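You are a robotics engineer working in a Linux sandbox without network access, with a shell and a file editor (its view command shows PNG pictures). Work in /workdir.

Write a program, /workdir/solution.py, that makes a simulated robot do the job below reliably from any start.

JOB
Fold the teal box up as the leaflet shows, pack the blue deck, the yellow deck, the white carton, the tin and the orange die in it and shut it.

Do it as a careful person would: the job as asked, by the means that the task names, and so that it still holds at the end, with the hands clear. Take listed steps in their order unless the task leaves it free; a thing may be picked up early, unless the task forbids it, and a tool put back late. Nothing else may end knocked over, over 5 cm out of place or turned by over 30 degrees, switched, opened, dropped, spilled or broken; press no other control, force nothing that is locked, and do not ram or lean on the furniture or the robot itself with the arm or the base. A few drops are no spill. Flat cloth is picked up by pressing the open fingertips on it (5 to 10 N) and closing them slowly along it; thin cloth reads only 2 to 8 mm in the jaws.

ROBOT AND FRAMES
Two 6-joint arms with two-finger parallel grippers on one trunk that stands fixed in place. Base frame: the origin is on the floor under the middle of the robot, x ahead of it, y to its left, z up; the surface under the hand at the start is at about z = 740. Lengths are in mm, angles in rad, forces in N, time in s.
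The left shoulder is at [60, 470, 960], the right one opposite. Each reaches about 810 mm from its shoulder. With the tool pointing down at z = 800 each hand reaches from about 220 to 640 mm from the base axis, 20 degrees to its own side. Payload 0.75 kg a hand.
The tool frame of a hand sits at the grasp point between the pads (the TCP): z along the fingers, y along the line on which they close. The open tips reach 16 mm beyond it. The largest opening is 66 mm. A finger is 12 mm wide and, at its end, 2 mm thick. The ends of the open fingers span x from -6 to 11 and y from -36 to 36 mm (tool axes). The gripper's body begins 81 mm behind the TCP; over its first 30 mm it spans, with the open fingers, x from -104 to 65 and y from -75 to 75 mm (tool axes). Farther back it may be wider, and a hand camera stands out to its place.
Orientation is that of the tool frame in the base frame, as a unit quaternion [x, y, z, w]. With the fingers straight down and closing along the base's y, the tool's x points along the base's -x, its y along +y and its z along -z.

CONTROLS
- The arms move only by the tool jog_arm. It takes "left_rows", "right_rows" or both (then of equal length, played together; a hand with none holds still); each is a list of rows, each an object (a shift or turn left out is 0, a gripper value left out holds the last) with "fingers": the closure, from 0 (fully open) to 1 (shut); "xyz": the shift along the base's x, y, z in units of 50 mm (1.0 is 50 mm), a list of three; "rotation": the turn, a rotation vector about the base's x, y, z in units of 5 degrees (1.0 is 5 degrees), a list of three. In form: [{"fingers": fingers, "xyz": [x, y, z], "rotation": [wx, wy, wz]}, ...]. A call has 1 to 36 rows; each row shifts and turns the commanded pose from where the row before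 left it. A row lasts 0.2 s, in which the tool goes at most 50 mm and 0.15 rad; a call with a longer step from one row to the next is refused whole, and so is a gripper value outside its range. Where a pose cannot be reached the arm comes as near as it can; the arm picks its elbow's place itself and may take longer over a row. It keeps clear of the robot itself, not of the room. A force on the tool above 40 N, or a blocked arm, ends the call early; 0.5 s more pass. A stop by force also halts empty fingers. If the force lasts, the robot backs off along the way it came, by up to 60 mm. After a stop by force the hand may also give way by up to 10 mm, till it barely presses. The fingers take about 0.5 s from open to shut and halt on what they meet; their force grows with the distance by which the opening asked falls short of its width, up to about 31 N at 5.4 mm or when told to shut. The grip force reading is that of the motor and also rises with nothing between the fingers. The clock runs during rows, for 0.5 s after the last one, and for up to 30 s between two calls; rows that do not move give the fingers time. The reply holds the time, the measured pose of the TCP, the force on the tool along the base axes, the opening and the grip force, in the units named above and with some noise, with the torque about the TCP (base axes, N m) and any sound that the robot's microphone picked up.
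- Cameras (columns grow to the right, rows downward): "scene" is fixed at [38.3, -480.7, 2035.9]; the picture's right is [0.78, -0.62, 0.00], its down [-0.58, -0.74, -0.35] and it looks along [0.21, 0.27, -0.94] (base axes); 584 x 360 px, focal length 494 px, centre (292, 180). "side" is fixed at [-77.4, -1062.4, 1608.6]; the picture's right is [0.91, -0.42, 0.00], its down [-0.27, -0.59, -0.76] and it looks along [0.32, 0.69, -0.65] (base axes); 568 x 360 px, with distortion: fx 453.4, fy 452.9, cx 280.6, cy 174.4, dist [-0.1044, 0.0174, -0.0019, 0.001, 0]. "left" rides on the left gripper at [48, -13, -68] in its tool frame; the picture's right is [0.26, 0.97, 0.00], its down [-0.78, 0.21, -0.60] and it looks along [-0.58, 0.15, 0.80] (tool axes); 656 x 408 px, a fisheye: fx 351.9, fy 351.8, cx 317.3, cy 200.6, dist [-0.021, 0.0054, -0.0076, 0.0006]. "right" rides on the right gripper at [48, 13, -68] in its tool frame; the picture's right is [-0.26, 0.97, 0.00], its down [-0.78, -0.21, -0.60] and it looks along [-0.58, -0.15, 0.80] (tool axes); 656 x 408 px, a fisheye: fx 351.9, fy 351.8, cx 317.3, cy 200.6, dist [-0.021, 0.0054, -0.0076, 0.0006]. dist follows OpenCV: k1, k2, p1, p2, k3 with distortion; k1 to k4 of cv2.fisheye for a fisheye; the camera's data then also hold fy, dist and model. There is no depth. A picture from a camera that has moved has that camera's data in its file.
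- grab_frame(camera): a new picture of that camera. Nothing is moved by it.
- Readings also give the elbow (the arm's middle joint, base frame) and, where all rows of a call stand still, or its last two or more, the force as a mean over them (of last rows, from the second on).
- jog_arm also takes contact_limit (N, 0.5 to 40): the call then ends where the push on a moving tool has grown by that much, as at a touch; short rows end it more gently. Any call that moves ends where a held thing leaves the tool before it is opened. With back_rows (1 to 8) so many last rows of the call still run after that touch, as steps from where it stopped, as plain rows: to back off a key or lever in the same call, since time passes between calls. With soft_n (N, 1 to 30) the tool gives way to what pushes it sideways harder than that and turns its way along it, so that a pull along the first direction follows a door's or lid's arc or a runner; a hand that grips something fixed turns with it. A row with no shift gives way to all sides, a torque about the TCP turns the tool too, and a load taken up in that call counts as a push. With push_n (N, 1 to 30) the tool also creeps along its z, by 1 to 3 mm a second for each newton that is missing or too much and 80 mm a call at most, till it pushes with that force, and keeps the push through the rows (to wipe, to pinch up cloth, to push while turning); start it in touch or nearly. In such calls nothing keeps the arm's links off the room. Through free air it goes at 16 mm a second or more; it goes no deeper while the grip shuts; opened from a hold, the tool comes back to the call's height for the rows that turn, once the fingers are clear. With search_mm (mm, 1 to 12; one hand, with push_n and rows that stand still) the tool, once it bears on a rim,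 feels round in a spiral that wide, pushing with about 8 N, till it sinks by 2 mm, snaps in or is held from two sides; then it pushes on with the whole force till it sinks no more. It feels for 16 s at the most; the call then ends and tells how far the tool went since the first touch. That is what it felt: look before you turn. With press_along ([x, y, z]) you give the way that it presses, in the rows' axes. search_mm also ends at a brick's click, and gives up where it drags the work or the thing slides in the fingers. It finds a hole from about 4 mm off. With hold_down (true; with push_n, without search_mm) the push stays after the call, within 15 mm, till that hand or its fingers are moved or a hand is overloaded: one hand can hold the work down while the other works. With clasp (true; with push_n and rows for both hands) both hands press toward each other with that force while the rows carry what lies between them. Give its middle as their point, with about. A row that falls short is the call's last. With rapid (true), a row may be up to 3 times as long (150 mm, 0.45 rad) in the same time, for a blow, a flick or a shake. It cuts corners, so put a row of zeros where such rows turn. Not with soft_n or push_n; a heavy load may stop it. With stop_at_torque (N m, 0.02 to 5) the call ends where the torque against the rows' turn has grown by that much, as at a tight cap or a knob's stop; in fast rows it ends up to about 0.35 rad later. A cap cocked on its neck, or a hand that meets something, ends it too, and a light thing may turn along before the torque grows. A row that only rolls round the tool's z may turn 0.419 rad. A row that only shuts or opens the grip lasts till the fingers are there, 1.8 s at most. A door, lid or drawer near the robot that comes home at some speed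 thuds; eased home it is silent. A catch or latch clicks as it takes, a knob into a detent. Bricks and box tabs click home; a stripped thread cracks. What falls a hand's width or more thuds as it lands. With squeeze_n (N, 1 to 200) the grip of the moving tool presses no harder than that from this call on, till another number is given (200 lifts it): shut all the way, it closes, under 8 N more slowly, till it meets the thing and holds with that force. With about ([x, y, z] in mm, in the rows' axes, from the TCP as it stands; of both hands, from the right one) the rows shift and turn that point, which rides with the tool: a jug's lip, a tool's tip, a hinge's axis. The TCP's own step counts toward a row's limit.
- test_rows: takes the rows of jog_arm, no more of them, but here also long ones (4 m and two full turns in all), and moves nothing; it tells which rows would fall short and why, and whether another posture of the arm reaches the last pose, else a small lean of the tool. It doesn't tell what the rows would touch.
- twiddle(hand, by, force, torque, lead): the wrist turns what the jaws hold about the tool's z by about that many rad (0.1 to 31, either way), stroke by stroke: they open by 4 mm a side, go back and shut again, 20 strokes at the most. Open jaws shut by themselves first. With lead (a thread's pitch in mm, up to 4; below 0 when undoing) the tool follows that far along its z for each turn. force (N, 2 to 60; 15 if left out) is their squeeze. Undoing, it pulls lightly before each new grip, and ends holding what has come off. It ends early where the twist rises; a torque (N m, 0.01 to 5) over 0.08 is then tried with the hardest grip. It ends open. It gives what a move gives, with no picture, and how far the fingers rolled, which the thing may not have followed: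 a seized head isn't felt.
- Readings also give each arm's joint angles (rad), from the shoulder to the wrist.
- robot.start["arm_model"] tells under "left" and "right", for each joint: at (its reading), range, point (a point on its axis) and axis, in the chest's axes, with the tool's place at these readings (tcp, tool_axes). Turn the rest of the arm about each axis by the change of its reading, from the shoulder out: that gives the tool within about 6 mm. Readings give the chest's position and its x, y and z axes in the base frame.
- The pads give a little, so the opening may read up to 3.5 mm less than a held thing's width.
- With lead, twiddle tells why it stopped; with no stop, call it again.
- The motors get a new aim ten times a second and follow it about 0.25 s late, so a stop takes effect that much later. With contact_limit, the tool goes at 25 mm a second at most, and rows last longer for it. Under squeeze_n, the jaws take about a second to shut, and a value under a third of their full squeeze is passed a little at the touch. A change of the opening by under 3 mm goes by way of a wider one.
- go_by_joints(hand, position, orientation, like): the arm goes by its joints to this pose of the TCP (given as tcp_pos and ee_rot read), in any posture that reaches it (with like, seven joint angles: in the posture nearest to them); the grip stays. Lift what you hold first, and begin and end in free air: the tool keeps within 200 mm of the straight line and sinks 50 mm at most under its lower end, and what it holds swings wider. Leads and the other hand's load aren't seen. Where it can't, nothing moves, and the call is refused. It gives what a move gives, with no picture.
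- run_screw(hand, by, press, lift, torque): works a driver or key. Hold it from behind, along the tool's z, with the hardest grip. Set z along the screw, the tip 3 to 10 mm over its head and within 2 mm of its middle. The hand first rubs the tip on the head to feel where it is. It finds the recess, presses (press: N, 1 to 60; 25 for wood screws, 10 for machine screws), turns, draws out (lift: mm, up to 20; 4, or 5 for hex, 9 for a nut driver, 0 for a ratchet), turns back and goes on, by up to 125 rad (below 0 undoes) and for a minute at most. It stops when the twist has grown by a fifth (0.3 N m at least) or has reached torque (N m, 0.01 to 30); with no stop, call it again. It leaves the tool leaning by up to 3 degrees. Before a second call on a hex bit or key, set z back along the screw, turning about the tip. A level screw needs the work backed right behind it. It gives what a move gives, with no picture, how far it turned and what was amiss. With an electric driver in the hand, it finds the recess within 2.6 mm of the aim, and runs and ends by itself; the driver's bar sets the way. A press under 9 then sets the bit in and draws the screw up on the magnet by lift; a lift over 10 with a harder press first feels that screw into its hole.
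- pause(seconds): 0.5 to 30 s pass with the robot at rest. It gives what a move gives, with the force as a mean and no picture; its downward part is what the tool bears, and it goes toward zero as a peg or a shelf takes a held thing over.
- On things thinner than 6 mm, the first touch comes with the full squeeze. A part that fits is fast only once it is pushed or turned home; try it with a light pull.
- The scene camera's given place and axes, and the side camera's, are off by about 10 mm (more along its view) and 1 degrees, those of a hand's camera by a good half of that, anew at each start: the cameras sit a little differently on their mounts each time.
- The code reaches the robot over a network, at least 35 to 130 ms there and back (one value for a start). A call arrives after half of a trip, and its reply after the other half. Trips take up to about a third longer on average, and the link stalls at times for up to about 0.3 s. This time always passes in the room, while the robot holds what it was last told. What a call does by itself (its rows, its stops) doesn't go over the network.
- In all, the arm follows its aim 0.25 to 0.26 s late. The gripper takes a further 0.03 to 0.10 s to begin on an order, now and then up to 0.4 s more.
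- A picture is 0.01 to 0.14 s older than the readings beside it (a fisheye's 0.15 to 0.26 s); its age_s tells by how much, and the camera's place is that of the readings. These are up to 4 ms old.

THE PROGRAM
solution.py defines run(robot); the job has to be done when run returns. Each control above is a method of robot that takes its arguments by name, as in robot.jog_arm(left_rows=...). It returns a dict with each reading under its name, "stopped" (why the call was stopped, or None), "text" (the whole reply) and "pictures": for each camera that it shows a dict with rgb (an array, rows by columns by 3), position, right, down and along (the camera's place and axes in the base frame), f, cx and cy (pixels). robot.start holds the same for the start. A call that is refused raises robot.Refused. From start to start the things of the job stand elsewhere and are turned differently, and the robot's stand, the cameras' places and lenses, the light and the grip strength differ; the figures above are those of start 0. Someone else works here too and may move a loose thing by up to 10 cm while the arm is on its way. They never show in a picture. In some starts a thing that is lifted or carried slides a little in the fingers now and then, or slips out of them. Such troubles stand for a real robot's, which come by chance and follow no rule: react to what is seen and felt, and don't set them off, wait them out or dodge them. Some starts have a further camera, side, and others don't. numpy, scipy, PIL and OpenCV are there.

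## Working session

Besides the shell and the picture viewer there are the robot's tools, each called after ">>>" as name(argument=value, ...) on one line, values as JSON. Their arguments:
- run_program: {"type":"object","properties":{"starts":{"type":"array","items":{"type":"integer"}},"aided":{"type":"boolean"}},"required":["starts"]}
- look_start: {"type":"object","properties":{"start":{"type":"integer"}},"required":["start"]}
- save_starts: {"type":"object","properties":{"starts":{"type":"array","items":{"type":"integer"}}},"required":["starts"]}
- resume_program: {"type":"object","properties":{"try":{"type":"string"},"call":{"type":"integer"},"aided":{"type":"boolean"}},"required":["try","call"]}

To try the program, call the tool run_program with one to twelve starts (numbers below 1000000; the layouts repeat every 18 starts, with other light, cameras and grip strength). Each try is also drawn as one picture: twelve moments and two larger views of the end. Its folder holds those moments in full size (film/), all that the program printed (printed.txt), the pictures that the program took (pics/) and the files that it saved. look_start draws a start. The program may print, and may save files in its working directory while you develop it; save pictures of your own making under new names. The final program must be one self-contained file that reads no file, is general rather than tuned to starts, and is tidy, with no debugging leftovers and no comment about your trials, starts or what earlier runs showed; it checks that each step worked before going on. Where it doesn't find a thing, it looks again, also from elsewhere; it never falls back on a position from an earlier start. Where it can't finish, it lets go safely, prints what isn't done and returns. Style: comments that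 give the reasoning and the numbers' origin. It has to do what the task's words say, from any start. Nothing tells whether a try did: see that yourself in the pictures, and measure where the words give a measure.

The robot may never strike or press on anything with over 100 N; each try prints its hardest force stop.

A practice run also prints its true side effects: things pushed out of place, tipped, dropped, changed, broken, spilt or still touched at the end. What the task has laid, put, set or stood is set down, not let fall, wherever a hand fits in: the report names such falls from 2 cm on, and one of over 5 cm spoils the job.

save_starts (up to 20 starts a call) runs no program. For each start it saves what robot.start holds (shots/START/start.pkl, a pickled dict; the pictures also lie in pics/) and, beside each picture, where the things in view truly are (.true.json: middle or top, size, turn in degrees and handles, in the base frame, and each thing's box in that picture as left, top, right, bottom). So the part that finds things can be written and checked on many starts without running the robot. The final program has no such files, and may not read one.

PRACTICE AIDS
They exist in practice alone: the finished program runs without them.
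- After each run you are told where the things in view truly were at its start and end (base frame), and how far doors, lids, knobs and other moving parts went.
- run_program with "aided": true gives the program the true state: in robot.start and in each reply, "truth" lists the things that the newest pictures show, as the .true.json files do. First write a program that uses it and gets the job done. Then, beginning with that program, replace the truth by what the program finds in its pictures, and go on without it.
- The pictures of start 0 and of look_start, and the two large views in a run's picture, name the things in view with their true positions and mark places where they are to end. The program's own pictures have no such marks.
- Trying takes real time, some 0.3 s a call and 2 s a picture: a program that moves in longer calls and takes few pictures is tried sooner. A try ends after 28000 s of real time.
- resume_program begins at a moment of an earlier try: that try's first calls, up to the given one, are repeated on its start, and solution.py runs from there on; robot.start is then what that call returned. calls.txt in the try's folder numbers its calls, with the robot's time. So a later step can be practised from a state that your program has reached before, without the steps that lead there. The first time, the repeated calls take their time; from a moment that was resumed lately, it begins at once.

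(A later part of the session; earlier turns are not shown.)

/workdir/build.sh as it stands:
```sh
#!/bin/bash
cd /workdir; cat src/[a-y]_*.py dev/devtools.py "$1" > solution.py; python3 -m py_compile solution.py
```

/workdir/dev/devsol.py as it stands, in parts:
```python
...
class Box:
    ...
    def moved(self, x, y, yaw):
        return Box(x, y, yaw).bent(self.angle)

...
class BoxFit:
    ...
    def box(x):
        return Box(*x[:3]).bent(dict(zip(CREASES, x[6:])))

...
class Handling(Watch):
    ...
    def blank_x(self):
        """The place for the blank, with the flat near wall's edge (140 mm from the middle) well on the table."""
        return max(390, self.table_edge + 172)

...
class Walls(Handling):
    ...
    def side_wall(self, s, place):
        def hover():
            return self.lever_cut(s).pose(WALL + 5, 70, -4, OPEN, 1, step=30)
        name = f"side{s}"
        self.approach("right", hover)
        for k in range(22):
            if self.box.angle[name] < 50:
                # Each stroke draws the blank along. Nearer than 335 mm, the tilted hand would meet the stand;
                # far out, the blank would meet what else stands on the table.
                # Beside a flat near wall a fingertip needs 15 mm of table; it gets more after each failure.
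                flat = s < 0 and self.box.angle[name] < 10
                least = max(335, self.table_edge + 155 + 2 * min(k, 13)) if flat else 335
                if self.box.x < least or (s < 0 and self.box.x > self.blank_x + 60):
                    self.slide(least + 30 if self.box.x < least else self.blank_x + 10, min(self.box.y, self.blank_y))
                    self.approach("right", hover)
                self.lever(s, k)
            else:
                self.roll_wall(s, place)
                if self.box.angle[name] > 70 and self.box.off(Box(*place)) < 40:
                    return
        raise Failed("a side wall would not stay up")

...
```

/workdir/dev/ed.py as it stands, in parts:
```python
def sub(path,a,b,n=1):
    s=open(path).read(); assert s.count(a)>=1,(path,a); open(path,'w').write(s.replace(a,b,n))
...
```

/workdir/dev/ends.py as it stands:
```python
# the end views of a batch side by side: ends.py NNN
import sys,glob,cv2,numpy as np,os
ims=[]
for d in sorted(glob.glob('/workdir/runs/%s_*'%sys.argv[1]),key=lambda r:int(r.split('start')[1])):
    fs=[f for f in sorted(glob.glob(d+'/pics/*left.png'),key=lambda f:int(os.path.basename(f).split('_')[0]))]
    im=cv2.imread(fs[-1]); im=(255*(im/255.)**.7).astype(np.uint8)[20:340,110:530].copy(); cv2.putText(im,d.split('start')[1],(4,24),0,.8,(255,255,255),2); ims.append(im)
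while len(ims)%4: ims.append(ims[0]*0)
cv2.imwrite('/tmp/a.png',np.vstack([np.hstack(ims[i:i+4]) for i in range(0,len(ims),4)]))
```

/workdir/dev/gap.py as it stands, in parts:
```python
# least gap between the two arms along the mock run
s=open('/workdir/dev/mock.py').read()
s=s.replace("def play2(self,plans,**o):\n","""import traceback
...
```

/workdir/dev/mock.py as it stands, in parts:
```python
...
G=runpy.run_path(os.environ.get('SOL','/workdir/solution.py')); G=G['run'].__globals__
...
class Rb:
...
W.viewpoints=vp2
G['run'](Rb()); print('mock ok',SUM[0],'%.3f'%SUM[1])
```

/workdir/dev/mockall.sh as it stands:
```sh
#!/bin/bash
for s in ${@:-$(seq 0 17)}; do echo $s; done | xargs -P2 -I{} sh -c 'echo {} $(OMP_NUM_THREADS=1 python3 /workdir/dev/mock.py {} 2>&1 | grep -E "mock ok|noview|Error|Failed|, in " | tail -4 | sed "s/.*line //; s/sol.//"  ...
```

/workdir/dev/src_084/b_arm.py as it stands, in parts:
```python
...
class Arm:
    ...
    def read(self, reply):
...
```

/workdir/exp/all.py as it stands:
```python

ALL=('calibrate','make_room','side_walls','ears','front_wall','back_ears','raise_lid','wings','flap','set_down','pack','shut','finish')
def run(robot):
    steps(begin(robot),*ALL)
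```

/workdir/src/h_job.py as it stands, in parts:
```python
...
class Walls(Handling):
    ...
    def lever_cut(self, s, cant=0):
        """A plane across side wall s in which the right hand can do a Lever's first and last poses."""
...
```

```bash
cd /workdir; python3 - <<'E'
t=open('dev/mock.py').read()
inj='''
J=G['Walls']; sw=J.side_wall
def side_wall(j,s,place):
    if s>0: return sw(j,s,place)
    for y in (-175,-200,-230):
      out=[]
      for x in (350,365,375,382,390,400,440,470,500,525):
        j.box=j.box.moved(x,y,0); r=''
        for cant in (0,4,-4):
            try: r+='%d,'%j.lever_cut(-1,cant).lean
            except G['Failed']: r+='X,'
        out.append(f'{x}:{r}')
      print(y,*out,file=sys.stderr)
    os._exit(0)
J.side_wall=side_wall
'''
open('dev/mock3.py','w').write(t.replace("G['run'](Rb())",inj+"G['run'](Rb())"))
E
OMP_NUM_THREADS=1 timeout 40 python3 dev/mock3.py 10 2>&1 >/dev/null | tail; sed -n '/    def reaches/,/    def /p' src/b_arm.py
```

```text
-175 350:X,X,X, 365:X,X,X, 375:X,X,X, 382:X,X,X, 390:0,4,-4, 400:0,4,-4, 440:0,4,-4, 470:0,4,-4, 500:0,4,-4, 525:20,16,-16,
-200 350:X,X,X, 365:X,X,X, 375:X,X,X, 382:X,X,X, 390:0,4,-4, 400:0,4,-4, 440:0,4,-4, 470:0,4,-4, 500:0,4,-4, 525:-12,16,-16,
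-230 350:X,X,X, 365:X,X,X, 375:X,X,X, 382:X,X,X, 390:0,4,-4, 400:0,4,-4, 440:0,4,-4, 470:0,4,-4, 500:0,4,-4, 525:0,4,-4,
    def reaches(self, poses, margin=0.02):
        """Whether the arm can get to the first pose and go on from there through the others."""
        q = self.postures(poses[0])
        try:
            return (q is not None and all(p.clears_stand() for p in poses)
                    and bool(self.plan([Pose(p.p, p.R, step=60) for p in poses], q=q, margin=margin)))
        except Failed:
            return False

    def within(self, q, margin=0.0):
```

```bash
cd /workdir; grep -n -A12 "def clears_stand" src/*.py | cut -c1-170; python3 - <<'E'
import glob,re
xs=[]
for d in sorted(glob.glob('runs/07[3-9]_start*')+glob.glob('runs/08[0-3]_start*')):
    try: t=open(d+'/trace.txt',errors='ignore').read()
    except: continue
    if '== side_walls' not in t: continue
    s=t[:t.index('== side_walls')]
    m=re.findall(r'\[\d+r -1[0-3]\d,-?\d+,[67]\d o\d+ SEE[^|]*\| (\d+),',s)
    if m: xs.append((min(map(int,m)),'R' if 'RETRY' in s else ''))
print(' '.join(f'{a}{b}' for a,b in sorted(xs)))
E
sed -n '/    def approach/,/    def /p' src/f_watch.py
```

```text
src/b_arm.py:24:    def clears_stand(self):
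src/b_arm.py-25-        """Whether the gripper's body and the wrist keep off the robot's own stand. The body's corners are
src/b_arm.py-26-        those of the robot's description; the limits are about where the robot stops short of the stand."""
src/b_arm.py-27-        corners = [(x, y * s, -97) for x, y in ((-104, 20), (-40, 75), (10, 75), (65, 25)) for s in (-1, 1)]
src/b_arm.py-28-        body, wrist = self.p + np.array(corners) @ self.R.T, self.p - WRIST * self.R[:, 2]
src/b_arm.py-29-        return np.all((body[:, 0] > 186) | (body[:, 2] > 885)) and (wrist[0] > 198 or wrist[2] > 960)
src/b_arm.py-30-
src/b_arm.py-31-
src/b_arm.py-32-class Arm:
src/b_arm.py-33-    """One arm. Poses are those of the fingertips, and true ones as far as pictures tell."""
src/b_arm.py-34-
src/b_arm.py-35-    def __init__(self, name, start):
src/b_arm.py-36-        model = start["arm_model"][name]
392 392 392 392 393 393 393 393 393 393 394 394 394 394 395 395 395 395 395 395 396 396 396 396 396 396 396 396 396 396 396 397 397 397 397 397 397 398 398 398 398 398 398 399 399 399 399 400 400 400 400 400 401 401 401 401 401 402 402 403 403 403 405 405 408 418 428 430 433 433 434 434 434 435 438 438 440 440 448 448 457
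    def approach(self, hand, hover):
        """Goes to the pose hover() over the work and measures the box from there: what the hand
        sees itself is free of its arm's errors. Starts again where the box had been moved."""
        for _ in range(3):
            self.go(hand, [hover()])
            before = self.box
            if not self.see(hand, (6, 2.5)):
                self.survey(hand)
                self.go(hand, [hover()])
            if self.box.off(before) < 20:
                return

    def ground(self, place):
```

```bash
cd /workdir; python3 - <<'E'
exec(open('/workdir/dev/ed.py').read())
sub(J,'''else self.blank_x + 10,''','''else self.blank_x + 25,''')
sub(J,'''        """The place for the blank, with the flat near wall's edge (140 mm from the middle) well on the table."""
        return max(390, self.table_edge + 172)''','''        """The place for the blank: the flat near wall's edge (140 mm from the middle) lies well on
        the table, and a hand at that edge clears the robot's stand."""
        return max(394, self.table_edge + 172)''')
E
./build.sh exp/all.py; cp solution.py dev/devsol.py; dev/mockall.sh 0 1 2 5 6 10 13 14 16 17; ./final.sh; python3 -m pyflakes solution.py 2>&1 | head -5; python3 -c "import ast;ast.parse(open('solution.py').read());import runpy;runpy.run_path('solution.py');print('imports ok')"; diff dev/solution_084.py solution.py; grep -c "dbg\|MOCK\|self.note" solution.py; cp solution.py dev/solution_085.py; cp -r src dev/src_085
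```

```text
0 mock ok 3937 4730.970
1 mock ok 3981 4782.207
2 mock ok 4011 4773.687
5 mock ok 4693 5751.032
6 mock ok 4029 4839.508
10 mock ok 4050 4862.452
13 mock ok 3953 4796.031
14 mock ok 3965 4813.260
16 mock ok 4068 4892.234
17 mock ok 4011 4811.694
2495 solution.py
python3.13: No module named pyflakes
imports ok
16c16
< from itertools import product
---
> from itertools import cycle, product
1285c1285
<     def __init__(self, rig, hand, cut, width):
---
>     def __init__(self, rig, hand, cut, width, vigour):
1286a1287
>         self.vigour = vigour  # a factor on every squeeze
1297c1298,1299
<     def move(self, poses, rest=0, **options):
---
>     def move(self, poses, rest=0, squeeze_n=None):
>         options = {"squeeze_n": squeeze_n * self.vigour} if squeeze_n else {}
1521a1524,1529
>     def blank_x(self):
>         """The place for the blank: the flat near wall's edge (140 mm from the middle) lies well on
>         the table, and a hand at that edge clears the robot's stand."""
>         return max(394, self.table_edge + 172)
> 
>     @property
1528,1529c1536,1538
<         """The place at which the left hand reaches the front wall best, with the board clear of it."""
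<         return 388, min(self.board_edge - 122, -100), 0
---
>         """The place at which the left hand reaches the front wall best, with the board clear of it. The
>         near wall stands 20 mm inside the table's edge, so that pressing it down can't tip the box."""
>         return max(388, self.table_edge + SIDE_X + 20), min(self.board_edge - 122, -100), 0
1726c1735
<     def lever_cut(self, s):
---
>     def lever_cut(self, s, cant=0):
1730c1739
<                 cut = Section(self.box, s * SIDE_X, y, (s, 0), (0, camera), -camera * lean)
---
>                 cut = Section(self.box, s * SIDE_X, y, (s, 0), (0, camera), cant - camera * lean)
1735,1736c1744,1745
<     def lever(self, s, firm):
<         """One go at a side wall, of the kind that its present angle calls for."""
---
>     def lever(self, s, k):
>         """Go number k at a side wall, of the kind that its present angle calls for."""
1738c1747,1752
<         rest, lever = self.box.angle[name], Lever(self.rig, "right", self.lever_cut(s), WALL)
---
>         # Some edges slip off in the gentle stroke and some in the firm one, so they take turns.
>         rest, firm = self.box.angle[name], k % 2 == (s < 0)
>         # The hand's true lean is known to a few degrees and its squeeze to about a third. Where
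>         # both kinds of stroke have failed twice, these are varied by that much.
>         cant, vigour = ((0, 1), (0, 1), (4, 1), (-4, 1), (0, 1.35), (0, 0.75))[k // 2 % 6 if rest < 19 else 0]
>         lever = Lever(self.rig, "right", self.lever_cut(s, cant), WALL, vigour)
1781c1795
<         for k in range(14):
---
>         for k in range(22):
1783c1797,1798
<                 # Each stroke draws the blank along. Nearer than 335 mm, the tilted hand would meet the stand.
---
>                 # Each stroke draws the blank along. Nearer than 335 mm, the tilted hand would meet the stand;
>                 # far out, the blank would meet what else stands on the table.
1786,1788c1801,1803
<                 least = max(335, self.table_edge + 155 + 2 * k) if flat else 335
<                 if self.box.x < least:
<                     self.slide(least + 30, min(self.box.y, self.blank_y))
---
>                 least = max(335, self.table_edge + 155 + 2 * min(k, 13)) if flat else 335
>                 if self.box.x < least or (s < 0 and self.box.x > self.blank_x + 60):
>                     self.slide(least + 30 if self.box.x < least else self.blank_x + 25, min(self.box.y, self.blank_y))
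1790,1791c1805
<                 # Some edges slip off in the gentle stroke and some in the firm one, so they take turns.
<                 self.lever(s, firm=k % 2 == (s < 0))
---
>                 self.lever(s, k)
1799,1800c1813
<         """The far wall is first. By it the blank is set square, with the near wall's edge (140 mm
<         from the middle) well on the table."""
---
>         """The far wall is first. By it the blank is set square."""
1805c1818
<         self.side_wall(1, (max(390, self.table_edge + 172), self.blank_y, 0))
---
>         self.side_wall(1, (self.blank_x, self.blank_y, 0))
1898c1911
<     def roll_over(self):
---
>     def roll_over(self, spot, shift):
1900,1901c1913,1916
<         inner wall down. The jaws then squeeze the two together, and the tabs are pushed into their slots."""
<         rig, cut, clicks = self.rig, self.front_cut(-52, 10), self.rig.clicks
---
>         inner wall down. The jaws then squeeze the two together, and the tabs are pushed into their slots.
>         The hand works at a spot along the wall, and so much (shift) farther out than the box is seen."""
>         rig, cut, clicks = self.rig, self.front_cut(spot, 10), self.rig.clicks
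>         cut.origin = cut.at(shift, 0)
1939c1954
<         self.check_front()
---
>         self.check_front(spot)
1941c1956
<     def check_front(self):
---
>     def check_front(self, spot=-52):
1943c1958
<         cut = self.front_cut(-52, 10)
---
>         cut = self.front_cut(spot, 10)
1953c1968,1972
<         for _ in range(8):
---
>         # The hands' poses are known to a few mm and degrees, so a failed go is varied by that much: the
>         # left hand's spot and shift, and the angle of the held side wall, whose ear rises as it leans out.
>         goes = cycle(((-52, 0, 89), (-52, 0, 85), (-40, -3, 85), (-40, 3, 85), (-30, 0, 82), (-46, -4, 92),
>                       (-46, 4, 89)))
>         for _ in range(12):
1961c1980,1984
<                 self.roll_over()
---
>                 spot, shift, wall = next(goes)
>                 if wall != self.grip.wall:
>                     self.grip.wall = wall
>                     self.grip.hold(push=20)
>                 self.roll_over(spot, shift)
0
```

>>> run_program(starts=[8020,8043,8062,8068,8102,8125,8145,8165,8185,8207])

```text
start 8020: the program ran to its end; ended at 1227 s after 406 calls; force stops 0; side effects: none; picture: runs/085_start8020/film.png
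truly, at the start (base frame, mm): teal box middle [450.0, -134.0, 741.0], turned -172.0 degrees; blue deck middle [593.0, 206.0, 758.0], turned -87.0 degrees; teal box inside top [451.0, -136.0, 743.0], turned -172.0 degrees; yellow deck middle [593.0, 110.0, 758.0], turned -94.0 degrees; white carton middle [493.0, 110.0, 762.0], turned -85.0 degrees; tin middle [493.0, 206.0, 761.0], turned -90.0 degrees; orange die middle [403.0, 158.0, 761.0], turned -76.0 degrees; red parts board middle [498.0, 158.0, 744.0], turned -90.0 degrees; teal box inner wall middle [428.0, 17.0, 741.0], turned to 0.0 degrees (shut 90.0, open 0.0); teal box right front ear middle [318.0, -47.0, 741.0], turned to -0.0 degrees (shut 90.0, open 0.0); teal box right side middle [333.0, -151.0, 741.0], turned to 0.0 degrees (shut 90.0, open 0.0); teal box wall top middle [432.0, -7.0, 741.0], turned to -0.0 degrees (shut 90.0, open 0.0); teal box front wall middle [435.0, -32.0, 741.0], turned to -0.0 degrees (shut 90.0, open 0.0); teal box right back ear middle [349.0, -253.0, 741.0], turned to 0.0 degrees (shut 90.0, open 0.0); teal box left front ear middle [552.0, -13.0, 741.0], turned to -0.0 degrees (shut 90.0, open 0.0); teal box back wall middle [465.0, -236.0, 741.0], turned to -0.0 degrees (shut 90.0, open 0.0)
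truly, at the end (base frame, mm): teal box middle [350.0, -64.0, 741.0], turned -180.0 degrees; blue deck middle [392.0, -103.0, 752.0], turned 180.0 degrees; teal box inside top [350.0, -66.0, 743.0], turned -180.0 degrees; yellow deck middle [318.0, -100.0, 752.0], turned -179.0 degrees; white carton middle [402.0, -35.0, 756.0], turned -180.0 degrees; tin middle [306.0, -36.0, 755.0], turned -119.0 degrees; orange die middle [355.0, -38.0, 755.0], turned -90.0 degrees
truly, parts that move: teal box inner wall turns from 90 (shut) to 0 (open) degrees: 0 at the start, 0 to 109.4 on the way, 97.3 at the end; teal box right front ear turns from 90 (shut) to 0 (open) degrees: -0 at the start, -7.6 to 136.9 on the way, 89.5 at the end; teal box right side turns from 90 (shut) to 0 (open) degrees: 0 at the start, 0 to 139.3 on the way, 89.3 at the end; teal box wall top turns from 90 (shut) to 0 (open) degrees: -0 at the start, -0 to 97.3 on the way, 81.7 at the end; teal box front wall turns from 90 (shut) to 0 (open) degrees: -0 at the start, -0 to 91.2 on the way, 89.4 at the end; teal box right back ear turns from 90 (shut) to 0 (open) degrees: 0 at the start, -7.6 to 154.1 on the way, 89.3 at the end; teal box left front ear turns from 90 (shut) to 0 (open) degrees: -0 at the start, -8.4 to 125.5 on the way, 90.8 at the end; teal box back wall turns from 90 (shut) to 0 (open) degrees: -0 at the start, -1.3 to 90.7 on the way, 86.7 at the end
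The box is folded, packed and shut.

start 8043: the program ran to its end; ended at 1111 s after 371 calls; force stops 0; side effects: none; picture: runs/085_start8043/film.png
truly, at the start (base frame, mm): teal box middle [357.0, -189.0, 741.0], turned 145.0 degrees; blue deck middle [301.0, 286.0, 758.0], turned 4.0 degrees; teal box inside top [356.0, -190.0, 743.0], turned 145.0 degrees; yellow deck middle [397.0, 288.0, 758.0], turned -3.0 degrees; white carton middle [399.0, 188.0, 762.0], turned 6.0 degrees; tin middle [303.0, 186.0, 761.0], turned 1.0 degrees; orange die middle [353.0, 97.0, 761.0], turned 15.0 degrees; teal box right front ear middle [319.0, -35.0, 741.0], turned to 0.0 degrees (shut 90.0, open 0.0); teal box front wall middle [415.0, -103.0, 741.0], turned to -0.0 degrees (shut 90.0, open 0.0); teal box wall top middle [429.0, -83.0, 741.0], turned to -0.0 degrees (shut 90.0, open 0.0); teal box right side middle [259.0, -122.0, 741.0], turned to 0.0 degrees (shut 90.0, open 0.0); teal box inner wall middle [443.0, -63.0, 741.0], turned to 0.0 degrees (shut 90.0, open 0.0); red parts board middle [351.0, 192.0, 744.0], turned 1.0 degrees; teal box right back ear middle [201.0, -206.0, 741.0], turned to 0.0 degrees (shut 90.0, open 0.0); teal box left front ear middle [513.0, -169.0, 741.0], turned to -0.0 degrees (shut 90.0, open 0.0); teal box back wall middle [298.0, -274.0, 741.0], turned to -0.0 degrees (shut 90.0, open 0.0)
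truly, at the end (base frame, mm): teal box middle [345.0, -64.0, 741.0], turned 179.0 degrees; blue deck middle [382.0, -105.0, 752.0], turned 0.0 degrees; teal box inside top [345.0, -66.0, 743.0], turned 179.0 degrees; yellow deck middle [312.0, -101.0, 752.0], turned -1.0 degrees; white carton middle [395.0, -33.0, 756.0], turned -1.0 degrees; tin middle [300.0, -35.0, 755.0], turned -29.0 degrees; orange die middle [349.0, -37.0, 755.0], turned -2.0 degrees; yellow t-shirt middle [656.0, -634.0, 776.0]; blue wash tub middle [648.0, -638.0, 762.0], turned 90.0 degrees
truly, parts that move: teal box right front ear turns from 90 (shut) to 0 (open) degrees: 0 at the start, -9.9 to 138.4 on the way, 89.5 at the end; teal box front wall turns from 90 (shut) to 0 (open) degrees: -0 at the start, -0 to 91.4 on the way, 89.4 at the end; teal box wall top turns from 90 (shut) to 0 (open) degrees: -0 at the start, -0 to 97.8 on the way, 81.9 at the end; teal box right side turns from 90 (shut) to 0 (open) degrees: 0 at the start, 0 to 139.4 on the way, 89.1 at the end; teal box inner wall turns from 90 (shut) to 0 (open) degrees: 0 at the start, 0 to 108.7 on the way, 97 at the end; teal box right back ear turns from 90 (shut) to 0 (open) degrees: 0 at the start, -9.9 to 155.3 on the way, 89.6 at the end; teal box left front ear turns from 90 (shut) to 0 (open) degrees: -0 at the start, -7.1 to 131.9 on the way, 90.9 at the end; teal box back wall turns from 90 (shut) to 0 (open) degrees: -0 at the start, -1.2 to 90.7 on the way, 87.4 at the end
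The box is folded, packed and shut.

start 8062: the program ran to its end; ended at 1193 s after 397 calls; force stops 0; side effects: none; picture: runs/085_start8062/film.png
truly, at the start (base frame, mm): teal box middle [492.0, -250.0, 741.0], turned -160.0 degrees; blue deck middle [593.0, 156.0, 758.0], turned -87.0 degrees; teal box inside top [493.0, -251.0, 743.0], turned -160.0 degrees; yellow deck middle [593.0, 60.0, 758.0], turned -94.0 degrees; white carton middle [493.0, 60.0, 762.0], turned -85.0 degrees; tin middle [493.0, 156.0, 761.0], turned -90.0 degrees; orange die middle [403.0, 108.0, 761.0], turned -76.0 degrees; teal box right front ear middle [345.0, -191.0, 741.0], turned to -0.0 degrees (shut 90.0, open 0.0); teal box front wall middle [457.0, -152.0, 741.0], turned to -0.0 degrees (shut 90.0, open 0.0); teal box wall top middle [449.0, -129.0, 741.0], turned to -0.0 degrees (shut 90.0, open 0.0); teal box inner wall middle [440.0, -106.0, 741.0], turned to 0.0 degrees (shut 90.0, open 0.0); teal box right side middle [381.0, -290.0, 741.0], turned to 0.0 degrees (shut 90.0, open 0.0); teal box left front ear middle [567.0, -110.0, 741.0], turned to -0.0 degrees (shut 90.0, open 0.0); red parts board middle [498.0, 108.0, 744.0], turned -90.0 degrees; teal box right back ear middle [416.0, -386.0, 741.0], turned to 0.0 degrees (shut 90.0, open 0.0); teal box left side middle [603.0, -209.0, 741.0], turned to 0.0 degrees (shut 90.0, open 0.0)
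truly, at the end (base frame, mm): teal box middle [352.0, -91.0, 741.0], turned 179.0 degrees; blue deck middle [391.0, -130.0, 752.0], turned 179.0 degrees; teal box inside top [352.0, -93.0, 743.0], turned 179.0 degrees; yellow deck middle [318.0, -131.0, 752.0], turned 178.0 degrees; white carton middle [405.0, -65.0, 756.0], turned 177.0 degrees; tin middle [305.0, -65.0, 755.0], turned -118.0 degrees; orange die middle [355.0, -66.0, 755.0], turned -90.0 degrees
truly, parts that move: teal box right front ear turns from 90 (shut) to 0 (open) degrees: -0 at the start, -9.6 to 132.5 on the way, 89.5 at the end; teal box front wall turns from 90 (shut) to 0 (open) degrees: -0 at the start, -0 to 91.5 on the way, 89.4 at the end; teal box wall top turns from 90 (shut) to 0 (open) degrees: -0 at the start, -0.1 to 97.2 on the way, 81.3 at the end; teal box inner wall turns from 90 (shut) to 0 (open) degrees: 0 at the start, 0 to 109.2 on the way, 97.7 at the end; teal box right side turns from 90 (shut) to 0 (open) degrees: 0 at the start, 0 to 139.8 on the way, 89.1 at the end; teal box left front ear turns from 90 (shut) to 0 (open) degrees: -0 at the start, -9.6 to 131.9 on the way, 89.6 at the end; teal box right back ear turns from 90 (shut) to 0 (open) degrees: 0 at the start, -9.5 to 155.8 on the way, 89.7 at the end; teal box left side turns from 90 (shut) to 0 (open) degrees: 0 at the start, 0 to 140.7 on the way, 89.1 at the end
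The box is folded, packed and shut.

start 8068: the program ran to its end; ended at 1352 s after 445 calls; force stops 0; side effects: none; picture: runs/085_start8068/film.png
truly, at the start (base frame, mm): teal box middle [440.0, -49.0, 741.0], turned -162.0 degrees; blue deck middle [593.0, 306.0, 758.0], turned -87.0 degrees; teal box inside top [441.0, -50.0, 743.0], turned -162.0 degrees; yellow deck middle [593.0, 210.0, 758.0], turned -94.0 degrees; white carton middle [493.0, 210.0, 762.0], turned -85.0 degrees; tin middle [493.0, 306.0, 761.0], turned -90.0 degrees; orange die middle [403.0, 258.0, 761.0], turned -76.0 degrees; red parts board middle [498.0, 258.0, 744.0], turned -90.0 degrees; teal box right side middle [328.0, -84.0, 741.0], turned to 0.0 degrees (shut 90.0, open 0.0); teal box right front ear middle [296.0, 16.0, 741.0], turned to -0.0 degrees (shut 90.0, open 0.0); teal box right back ear middle [359.0, -182.0, 741.0], turned to 0.0 degrees (shut 90.0, open 0.0); teal box inner wall middle [394.0, 97.0, 741.0], turned to 0.0 degrees (shut 90.0, open 0.0); teal box front wall middle [409.0, 50.0, 741.0], turned to -0.0 degrees (shut 90.0, open 0.0); teal box wall top middle [402.0, 74.0, 741.0], turned to -0.0 degrees (shut 90.0, open 0.0); teal box back wall middle [472.0, -147.0, 741.0], turned to -0.0 degrees (shut 90.0, open 0.0); teal box left front ear middle [521.0, 88.0, 741.0], turned to -0.0 degrees (shut 90.0, open 0.0)
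truly, at the end (base frame, mm): teal box middle [352.0, -58.0, 741.0], turned -179.0 degrees; blue deck middle [389.0, -96.0, 752.0], turned -180.0 degrees; teal box inside top [352.0, -59.0, 743.0], turned -179.0 degrees; yellow deck middle [318.0, -96.0, 752.0], turned -179.0 degrees; white carton middle [401.0, -30.0, 756.0], turned -180.0 degrees; tin middle [305.0, -27.0, 755.0], turned -119.0 degrees; orange die middle [355.0, -35.0, 755.0], turned -89.0 degrees
truly, parts that move: teal box right side turns from 90 (shut) to 0 (open) degrees: 0 at the start, 0 to 138.7 on the way, 89.5 at the end; teal box right front ear turns from 90 (shut) to 0 (open) degrees: -0 at the start, -8.2 to 135.3 on the way, 89.5 at the end; teal box right back ear turns from 90 (shut) to 0 (open) degrees: 0 at the start, -8.2 to 155.5 on the way, 91 at the end; teal box inner wall turns from 90 (shut) to 0 (open) degrees: 0 at the start, 0 to 108.1 on the way, 97.6 at the end; teal box front wall turns from 90 (shut) to 0 (open) degrees: -0 at the start, -0 to 91.5 on the way, 89.4 at the end; teal box wall top turns from 90 (shut) to 0 (open) degrees: -0 at the start, -0 to 96.9 on the way, 81.3 at the end; teal box back wall turns from 90 (shut) to 0 (open) degrees: -0 at the start, -0.9 to 90.7 on the way, 88.6 at the end; teal box left front ear turns from 90 (shut) to 0 (open) degrees: -0 at the start, -6.8 to 133.4 on the way, 89.5 at the end
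The box is folded, packed and shut.

start 8102: the program ran to its end; ended at 1315 s after 449 calls; force stops 0; side effects: none; picture: runs/085_start8102/film.png
truly, at the start (base frame, mm): teal box middle [419.0, -180.0, 741.0], turned 177.0 degrees; blue deck middle [483.0, 151.0, 758.0], turned -87.0 degrees; teal box inside top [419.0, -182.0, 743.0], turned 177.0 degrees; yellow deck middle [483.0, 55.0, 758.0], turned -94.0 degrees; white carton middle [383.0, 56.0, 762.0], turned -85.0 degrees; tin middle [383.0, 152.0, 761.0], turned -90.0 degrees; orange die middle [293.0, 104.0, 761.0], turned -76.0 degrees; red parts board middle [388.0, 104.0, 744.0], turned -90.0 degrees; teal box inner wall middle [427.0, -28.0, 741.0], turned to 0.0 degrees (shut 90.0, open 0.0); teal box wall top middle [425.0, -52.0, 741.0], turned to -0.0 degrees (shut 90.0, open 0.0); teal box right side middle [301.0, -174.0, 741.0], turned to 0.0 degrees (shut 90.0, open 0.0); teal box front wall middle [424.0, -77.0, 741.0], turned to -0.0 degrees (shut 90.0, open 0.0); teal box right front ear middle [306.0, -69.0, 741.0], turned to -0.0 degrees (shut 90.0, open 0.0); teal box right back ear middle [295.0, -276.0, 741.0], turned to 0.0 degrees (shut 90.0, open 0.0); teal box back wall middle [413.0, -283.0, 741.0], turned to -0.0 degrees (shut 90.0, open 0.0); red t-shirt middle [640.0, 324.0, 776.0]
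truly, at the end (base frame, mm): teal box middle [344.0, -106.0, 741.0], turned -180.0 degrees; blue deck middle [384.0, -146.0, 752.0], turned -177.0 degrees; teal box inside top [344.0, -107.0, 743.0], turned -180.0 degrees; yellow deck middle [312.0, -147.0, 752.0], turned 178.0 degrees; white carton middle [395.0, -79.0, 756.0], turned 3.0 degrees; tin middle [297.0, -75.0, 755.0], turned -121.0 degrees; yellow t-shirt middle [656.0, -684.0, 776.0]; blue wash tub middle [648.0, -688.0, 762.0], turned 90.0 degrees
truly, parts that move: teal box inner wall turns from 90 (shut) to 0 (open) degrees: 0 at the start, 0 to 108.6 on the way, 90 at the end; teal box wall top turns from 90 (shut) to 0 (open) degrees: -0 at the start, -0 to 96.6 on the way, 89.1 at the end; teal box right side turns from 90 (shut) to 0 (open) degrees: 0 at the start, 0 to 139.2 on the way, 89.3 at the end; teal box front wall turns from 90 (shut) to 0 (open) degrees: -0 at the start, -0 to 91.4 on the way, 89.3 at the end; teal box right front ear turns from 90 (shut) to 0 (open) degrees: -0 at the start, -9.3 to 132.3 on the way, 89.5 at the end; teal box right back ear turns from 90 (shut) to 0 (open) degrees: 0 at the start, -9.3 to 154.9 on the way, 89.4 at the end; teal box back wall turns from 90 (shut) to 0 (open) degrees: -0 at the start, -1 to 90.6 on the way, 87.9 at the end; teal box lid flap turns from 90 (shut) to 0 (open) degrees: 0 at the start, -12.1 to 113.2 on the way, 86 at the end
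The box is folded, packed and shut.

start 8125: the program ran to its end; ended at 1621 s after 545 calls; force stops 6, the hardest at 42 N; side effects: none; picture: runs/085_start8125/film.png
truly, at the start (base frame, mm): teal box middle [459.0, -159.0, 741.0], turned -173.0 degrees; blue deck middle [506.0, 202.0, 758.0], turned -86.0 degrees; teal box inside top [459.0, -161.0, 743.0], turned -173.0 degrees; yellow deck middle [507.0, 106.0, 758.0], turned -93.0 degrees; white carton middle [407.0, 104.0, 762.0], turned -84.0 degrees; tin middle [406.0, 200.0, 761.0], turned -89.0 degrees; orange die middle [316.0, 151.0, 761.0], turned -75.0 degrees; teal box right side middle [342.0, -173.0, 741.0], turned to 0.0 degrees (shut 90.0, open 0.0); teal box right front ear middle [330.0, -68.0, 741.0], turned to -0.0 degrees (shut 90.0, open 0.0); red parts board middle [411.0, 153.0, 744.0], turned -89.0 degrees; teal box front wall middle [447.0, -56.0, 741.0], turned to -0.0 degrees (shut 90.0, open 0.0); teal box right back ear middle [354.0, -275.0, 741.0], turned to 0.0 degrees (shut 90.0, open 0.0); teal box wall top middle [444.0, -32.0, 741.0], turned to -0.0 degrees (shut 90.0, open 0.0); teal box inner wall middle [441.0, -8.0, 741.0], turned to 0.0 degrees (shut 90.0, open 0.0); teal box back wall middle [471.0, -262.0, 741.0], turned to -0.0 degrees (shut 90.0, open 0.0); teal box left side middle [577.0, -145.0, 741.0], turned to 0.0 degrees (shut 90.0, open 0.0)
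truly, at the end (base frame, mm): teal box middle [359.0, -54.0, 741.0], turned -177.0 degrees; blue deck middle [401.0, -91.0, 752.0], turned -177.0 degrees; teal box inside top [359.0, -56.0, 743.0], turned -177.0 degrees; yellow deck middle [328.0, -94.0, 752.0], turned -178.0 degrees; white carton middle [407.0, -22.0, 756.0], turned -178.0 degrees; tin middle [313.0, -27.0, 755.0], turned -117.0 degrees; orange die middle [363.0, -30.0, 755.0], turned -88.0 degrees; yellow t-shirt middle [658.0, -637.0, 776.0]; blue wash tub middle [651.0, -641.0, 762.0], turned 91.0 degrees
truly, parts that move: teal box right side turns from 90 (shut) to 0 (open) degrees: 0 at the start, 0 to 139.9 on the way, 89.2 at the end; teal box right front ear turns from 90 (shut) to 0 (open) degrees: -0 at the start, -8.1 to 134.9 on the way, 89.5 at the end; teal box front wall turns from 90 (shut) to 0 (open) degrees: -0 at the start, -0 to 91.5 on the way, 89.4 at the end; teal box right back ear turns from 90 (shut) to 0 (open) degrees: 0 at the start, -8.2 to 156.4 on the way, 89.3 at the end; teal box wall top turns from 90 (shut) to 0 (open) degrees: -0 at the start, -0.1 to 97.7 on the way, 80.5 at the end; teal box inner wall turns from 90 (shut) to 0 (open) degrees: 0 at the start, 0 to 110 on the way, 98.4 at the end; teal box back wall turns from 90 (shut) to 0 (open) degrees: -0 at the start, -1.6 to 90.7 on the way, 87.1 at the end; teal box left side turns from 90 (shut) to 0 (open) degrees: 0 at the start, 0 to 140.8 on the way, 89.2 at the end
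The box is folded, packed and shut.

start 8145: the program ran to its end; ended at 1222 s after 408 calls; force stops 0; side effects: none; picture: runs/085_start8145/film.png
truly, at the start (base frame, mm): teal box middle [399.0, -182.0, 741.0], turned -162.0 degrees; blue deck middle [493.0, 206.0, 758.0], turned -87.0 degrees; teal box inside top [399.0, -184.0, 743.0], turned -162.0 degrees; yellow deck middle [493.0, 110.0, 758.0], turned -94.0 degrees; white carton middle [393.0, 110.0, 762.0], turned -85.0 degrees; tin middle [393.0, 206.0, 761.0], turned -90.0 degrees; orange die middle [303.0, 158.0, 761.0], turned -76.0 degrees; teal box front wall middle [368.0, -84.0, 741.0], turned to -0.0 degrees (shut 90.0, open 0.0); teal box wall top middle [360.0, -60.0, 741.0], turned to -0.0 degrees (shut 90.0, open 0.0); teal box inner wall middle [353.0, -37.0, 741.0], turned to 0.0 degrees (shut 90.0, open 0.0); teal box left front ear middle [480.0, -46.0, 741.0], turned to -0.0 degrees (shut 90.0, open 0.0); teal box left side middle [512.0, -147.0, 741.0], turned to 0.0 degrees (shut 90.0, open 0.0); teal box right front ear middle [255.0, -118.0, 741.0], turned to -0.0 degrees (shut 90.0, open 0.0); red parts board middle [398.0, 158.0, 744.0], turned -90.0 degrees; teal box right side middle [286.0, -218.0, 741.0], turned to 0.0 degrees (shut 90.0, open 0.0); teal box back wall middle [430.0, -281.0, 741.0], turned to -0.0 degrees (shut 90.0, open 0.0)
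truly, at the end (base frame, mm): teal box middle [349.0, -53.0, 741.0], turned 180.0 degrees; blue deck middle [388.0, -93.0, 752.0], turned -179.0 degrees; teal box inside top [349.0, -55.0, 743.0], turned 180.0 degrees; yellow deck middle [316.0, -91.0, 752.0], turned -179.0 degrees; white carton middle [399.0, -25.0, 756.0], turned 179.0 degrees; tin middle [301.0, -24.0, 755.0], turned -119.0 degrees; orange die middle [351.0, -30.0, 755.0], turned -89.0 degrees; yellow t-shirt middle [656.0, -634.0, 776.0]; blue wash tub middle [648.0, -638.0, 762.0], turned 90.0 degrees
truly, parts that move: teal box front wall turns from 90 (shut) to 0 (open) degrees: -0 at the start, -0 to 91.4 on the way, 89.4 at the end; teal box wall top turns from 90 (shut) to 0 (open) degrees: -0 at the start, -0.1 to 96.9 on the way, 81.4 at the end; teal box inner wall turns from 90 (shut) to 0 (open) degrees: 0 at the start, 0 to 108.7 on the way, 97.6 at the end; teal box left front ear turns from 90 (shut) to 0 (open) degrees: -0 at the start, -10.8 to 129.1 on the way, 90.8 at the end; teal box left side turns from 90 (shut) to 0 (open) degrees: 0 at the start, 0 to 141.3 on the way, 89 at the end; teal box right front ear turns from 90 (shut) to 0 (open) degrees: -0 at the start, -6.9 to 137.9 on the way, 89.5 at the end; teal box right side turns from 90 (shut) to 0 (open) degrees: 0 at the start, 0 to 139.4 on the way, 89.2 at the end; teal box back wall turns from 90 (shut) to 0 (open) degrees: -0 at the start, -1.3 to 90.7 on the way, 89.4 at the end
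The box is folded, packed and shut.

start 8165: the program ran to its end; ended at 1286 s after 421 calls; force stops 0; side effects: none; picture: runs/085_start8165/film.png
truly, at the start (base frame, mm): teal box middle [341.0, -189.0, 741.0], turned -150.0 degrees; blue deck middle [486.0, 197.0, 758.0], turned -88.0 degrees; teal box inside top [342.0, -190.0, 743.0], turned -150.0 degrees; yellow deck middle [484.0, 101.0, 758.0], turned -95.0 degrees; white carton middle [384.0, 103.0, 762.0], turned -86.0 degrees; tin middle [386.0, 199.0, 761.0], turned -91.0 degrees; orange die middle [295.0, 152.0, 761.0], turned -77.0 degrees; teal box left side middle [443.0, -129.0, 741.0], turned to 0.0 degrees (shut 90.0, open 0.0); teal box back wall middle [393.0, -278.0, 741.0], turned to -0.0 degrees (shut 90.0, open 0.0); teal box front wall middle [289.0, -100.0, 741.0], turned to -0.0 degrees (shut 90.0, open 0.0); teal box left back ear middle [495.0, -218.0, 741.0], turned to 0.0 degrees (shut 90.0, open 0.0); teal box left front ear middle [390.0, -39.0, 741.0], turned to -0.0 degrees (shut 90.0, open 0.0); teal box wall top middle [277.0, -78.0, 741.0], turned to -0.0 degrees (shut 90.0, open 0.0); teal box right side middle [239.0, -249.0, 741.0], turned to 0.0 degrees (shut 90.0, open 0.0); teal box inner wall middle [264.0, -57.0, 741.0], turned to 0.0 degrees (shut 90.0, open 0.0); teal box right back ear middle [291.0, -337.0, 741.0], turned to 0.0 degrees (shut 90.0, open 0.0)
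truly, at the end (base frame, mm): teal box middle [346.0, -57.0, 741.0], turned -179.0 degrees; blue deck middle [384.0, -96.0, 752.0], turned -179.0 degrees; teal box inside top [346.0, -59.0, 743.0], turned -179.0 degrees; yellow deck middle [316.0, -98.0, 752.0], turned -178.0 degrees; white carton middle [395.0, -28.0, 756.0], turned -179.0 degrees; tin middle [294.0, -32.0, 755.0], turned -119.0 degrees; orange die middle [346.0, -30.0, 755.0], turned -88.0 degrees; yellow t-shirt middle [656.0, -634.0, 776.0]; blue wash tub middle [648.0, -638.0, 762.0], turned 90.0 degrees
truly, parts that move: teal box left side turns from 90 (shut) to 0 (open) degrees: 0 at the start, 0 to 140.7 on the way, 89 at the end; teal box back wall turns from 90 (shut) to 0 (open) degrees: -0 at the start, -1.4 to 90.7 on the way, 89.6 at the end; teal box front wall turns from 90 (shut) to 0 (open) degrees: -0 at the start, -0 to 91.5 on the way, 89.3 at the end; teal box left back ear turns from 90 (shut) to 0 (open) degrees: 0 at the start, -9.8 to 153 on the way, 89.5 at the end; teal box left front ear turns from 90 (shut) to 0 (open) degrees: -0 at the start, -9.5 to 132.7 on the way, 90.9 at the end; teal box wall top turns from 90 (shut) to 0 (open) degrees: -0 at the start, -0.1 to 97.4 on the way, 83 at the end; teal box right side turns from 90 (shut) to 0 (open) degrees: 0 at the start, 0 to 139.6 on the way, 89 at the end; teal box inner wall turns from 90 (shut) to 0 (open) degrees: 0 at the start, 0 to 108.6 on the way, 96 at the end
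The box is folded, packed and shut.

start 8185: the program ran to its end; ended at 1351 s after 425 calls; force stops 1, the hardest at 40 N; side effects: none; picture: runs/085_start8185/film.png
truly, at the start (base frame, mm): teal box middle [342.0, -179.0, 741.0], turned -155.0 degrees; blue deck middle [495.0, 199.0, 758.0], turned -87.0 degrees; teal box inside top [342.0, -181.0, 743.0], turned -155.0 degrees; yellow deck middle [495.0, 103.0, 758.0], turned -94.0 degrees; white carton middle [395.0, 103.0, 762.0], turned -85.0 degrees; tin middle [395.0, 199.0, 761.0], turned -90.0 degrees; orange die middle [305.0, 151.0, 761.0], turned -76.0 degrees; teal box left side middle [448.0, -129.0, 741.0], turned to 0.0 degrees (shut 90.0, open 0.0); teal box back wall middle [386.0, -273.0, 741.0], turned to -0.0 degrees (shut 90.0, open 0.0); teal box front wall middle [297.0, -86.0, 741.0], turned to -0.0 degrees (shut 90.0, open 0.0); teal box left back ear middle [492.0, -222.0, 741.0], turned to 0.0 degrees (shut 90.0, open 0.0); teal box wall top middle [287.0, -63.0, 741.0], turned to -0.0 degrees (shut 90.0, open 0.0); teal box left front ear middle [403.0, -34.0, 741.0], turned to -0.0 degrees (shut 90.0, open 0.0); teal box right side middle [235.0, -230.0, 741.0], turned to 0.0 degrees (shut 90.0, open 0.0); teal box inner wall middle [276.0, -41.0, 741.0], turned to 0.0 degrees (shut 90.0, open 0.0); teal box right back ear middle [279.0, -322.0, 741.0], turned to 0.0 degrees (shut 90.0, open 0.0)
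truly, at the end (base frame, mm): teal box middle [353.0, -63.0, 741.0], turned 180.0 degrees; blue deck middle [389.0, -100.0, 752.0], turned 180.0 degrees; teal box inside top [353.0, -65.0, 743.0], turned 180.0 degrees; yellow deck middle [320.0, -100.0, 752.0], turned 180.0 degrees; white carton middle [402.0, -32.0, 756.0], turned 180.0 degrees; tin middle [307.0, -35.0, 755.0], turned -118.0 degrees; orange die middle [355.0, -40.0, 755.0], turned -88.0 degrees; yellow t-shirt middle [656.0, -634.0, 776.0]; blue wash tub middle [648.0, -638.0, 762.0], turned 90.0 degrees; red t-shirt middle [640.0, 374.0, 776.0]
truly, parts that move: teal box left side turns from 90 (shut) to 0 (open) degrees: 0 at the start, 0 to 141.5 on the way, 89.4 at the end; teal box back wall turns from 90 (shut) to 0 (open) degrees: -0 at the start, -1.1 to 90.8 on the way, 88.2 at the end; teal box front wall turns from 90 (shut) to 0 (open) degrees: -0 at the start, -0 to 91.5 on the way, 89.4 at the end; teal box left back ear turns from 90 (shut) to 0 (open) degrees: 0 at the start, -11.6 to 149.4 on the way, 91 at the end; teal box wall top turns from 90 (shut) to 0 (open) degrees: -0 at the start, -0.2 to 97.3 on the way, 81.9 at the end; teal box left front ear turns from 90 (shut) to 0 (open) degrees: -0 at the start, -11.3 to 135.3 on the way, 90.1 at the end; teal box right side turns from 90 (shut) to 0 (open) degrees: 0 at the start, 0 to 139.7 on the way, 89.4 at the end; teal box inner wall turns from 90 (shut) to 0 (open) degrees: 0 at the start, -0.1 to 107.6 on the way, 97.1 at the end
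The box is folded, packed and shut.

start 8207: the program ran to its end; ended at 1177 s after 400 calls; force stops 0; side effects: none; picture: runs/085_start8207/film.png
truly, at the start (base frame, mm): teal box middle [326.0, -163.0, 741.0], turned 176.0 degrees; blue deck middle [493.0, 206.0, 758.0], turned -87.0 degrees; teal box inside top [326.0, -165.0, 743.0], turned 176.0 degrees; yellow deck middle [493.0, 110.0, 758.0], turned -94.0 degrees; white carton middle [393.0, 110.0, 762.0], turned -85.0 degrees; tin middle [393.0, 206.0, 761.0], turned -90.0 degrees; orange die middle [303.0, 158.0, 761.0], turned -76.0 degrees; teal box left side middle [444.0, -172.0, 741.0], turned to 0.0 degrees (shut 90.0, open 0.0); teal box left front ear middle [451.0, -67.0, 741.0], turned to -0.0 degrees (shut 90.0, open 0.0); teal box front wall middle [333.0, -60.0, 741.0], turned to -0.0 degrees (shut 90.0, open 0.0); teal box wall top middle [335.0, -36.0, 741.0], turned to -0.0 degrees (shut 90.0, open 0.0); teal box left back ear middle [436.0, -274.0, 741.0], turned to 0.0 degrees (shut 90.0, open 0.0); teal box inner wall middle [337.0, -11.0, 741.0], turned to 0.0 degrees (shut 90.0, open 0.0); teal box back wall middle [318.0, -266.0, 741.0], turned to -0.0 degrees (shut 90.0, open 0.0); teal box right side middle [208.0, -155.0, 741.0], turned to 0.0 degrees (shut 90.0, open 0.0); teal box right front ear middle [216.0, -50.0, 741.0], turned to -0.0 degrees (shut 90.0, open 0.0)
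truly, at the end (base frame, mm): teal box middle [344.0, -56.0, 741.0], turned 179.0 degrees; blue deck middle [383.0, -96.0, 752.0], turned -180.0 degrees; teal box inside top [344.0, -57.0, 743.0], turned 179.0 degrees; yellow deck middle [312.0, -94.0, 752.0], turned 179.0 degrees; white carton middle [394.0, -27.0, 756.0], turned 179.0 degrees; tin middle [298.0, -28.0, 755.0], turned -121.0 degrees; orange die middle [347.0, -32.0, 755.0], turned -91.0 degrees; yellow t-shirt middle [656.0, -634.0, 776.0]; blue wash tub middle [648.0, -638.0, 762.0], turned 90.0 degrees
truly, parts that move: teal box left side turns from 90 (shut) to 0 (open) degrees: 0 at the start, 0 to 140.5 on the way, 89 at the end; teal box left front ear turns from 90 (shut) to 0 (open) degrees: -0 at the start, -9.2 to 125.9 on the way, 90.8 at the end; teal box front wall turns from 90 (shut) to 0 (open) degrees: -0 at the start, -0 to 91.4 on the way, 89.4 at the end; teal box wall top turns from 90 (shut) to 0 (open) degrees: -0 at the start, -0 to 96.7 on the way, 81.3 at the end; teal box left back ear turns from 90 (shut) to 0 (open) degrees: 0 at the start, -9.5 to 152.5 on the way, 89.5 at the end; teal box inner wall turns from 90 (shut) to 0 (open) degrees: 0 at the start, 0 to 110.3 on the way, 97.6 at the end; teal box back wall turns from 90 (shut) to 0 (open) degrees: -0 at the start, -1.4 to 90.7 on the way, 89.1 at the end; teal box right side turns from 90 (shut) to 0 (open) degrees: 0 at the start, 0 to 139.7 on the way, 89 at the end
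The box is folded, packed and shut.
```

```bash
cd /workdir; python3 dev/ends.py 085; cp /tmp/a.png /tmp/ends.png; ls runs/085_start8102/pics | grep png | tail -42 | tr '\n' ' '; echo; ls runs/085_start8125/pics | grep png | tr '\n' ' '; echo; grep -v "jog_arm$\|grab_frame$" runs/085_start8125/calls.txt | head -20
```

```text
344_right.png 353_right.png 359_left.png 361_left.png 366_left.png 369_left.png 371_left.png 377_left.png 380_left.png 383_right.png 388_right.png 391_right.png 394_left.png 398_right.png 407_right.png 410_right.png 413_left.png 416_right.png 419_left.png 422_left.png 424_left.png 426_left.png 428_left.png 433_left.png 436_left.png 438_left.png 440_left.png 442_left.png 444_left.png 447_right.png 450_left.png 452_left.png 454_left.png 457_left.png 460_right.png 469_right.png 472_right.png 475_left.png 477_left.png 486_left.png 499_left.png 502_left.png 
000_left.png 000_right.png 000_scene.png 000_side.png 004_scene.png 007_left.png 010_left.png 012_left.png 015_left.png 019_right.png 022_right.png 024_right.png 027_right.png 030_right.png 032_scene.png 033_scene.png 036_right.png 045_right.png 048_right.png 060_right.png 078_right.png 086_right.png 097_right.png 110_right.png 120_right.png 123_right.png 132_right.png 141_right.png 152_right.png 162_right.png 178_right.png 192_right.png 202_right.png 215_right.png 216_scene.png 218_right.png 226_right.png 233_right.png 247_right.png 256_right.png 265_right.png 270_left.png 282_left.png 285_left.png 298_left.png 307_right.png 320_right.png 330_right.png 337_right.png 349_right.png 354_right.png 369_right.png 381_right.png 390_right.png 400_right.png 409_right.png 419_right.png 424_right.png 425_scene.png 427_right.png 428_scene.png 430_right.png 431_scene.png 433_right.png 444_right.png 454_right.png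 467_right.png 472_right.png 483_right.png 495_right.png 505_right.png 511_left.png 513_left.png 520_left.png 523_left.png 525_left.png 532_left.png 535_left.png 537_left.png 542_left.png 545_left.png 548_right.png 551_left.png 557_left.png 560_left.png 562_left.png 568_left.png 571_left.png 573_left.png 575_left.png 586_left.png 600_left.png 603_left.png 
```

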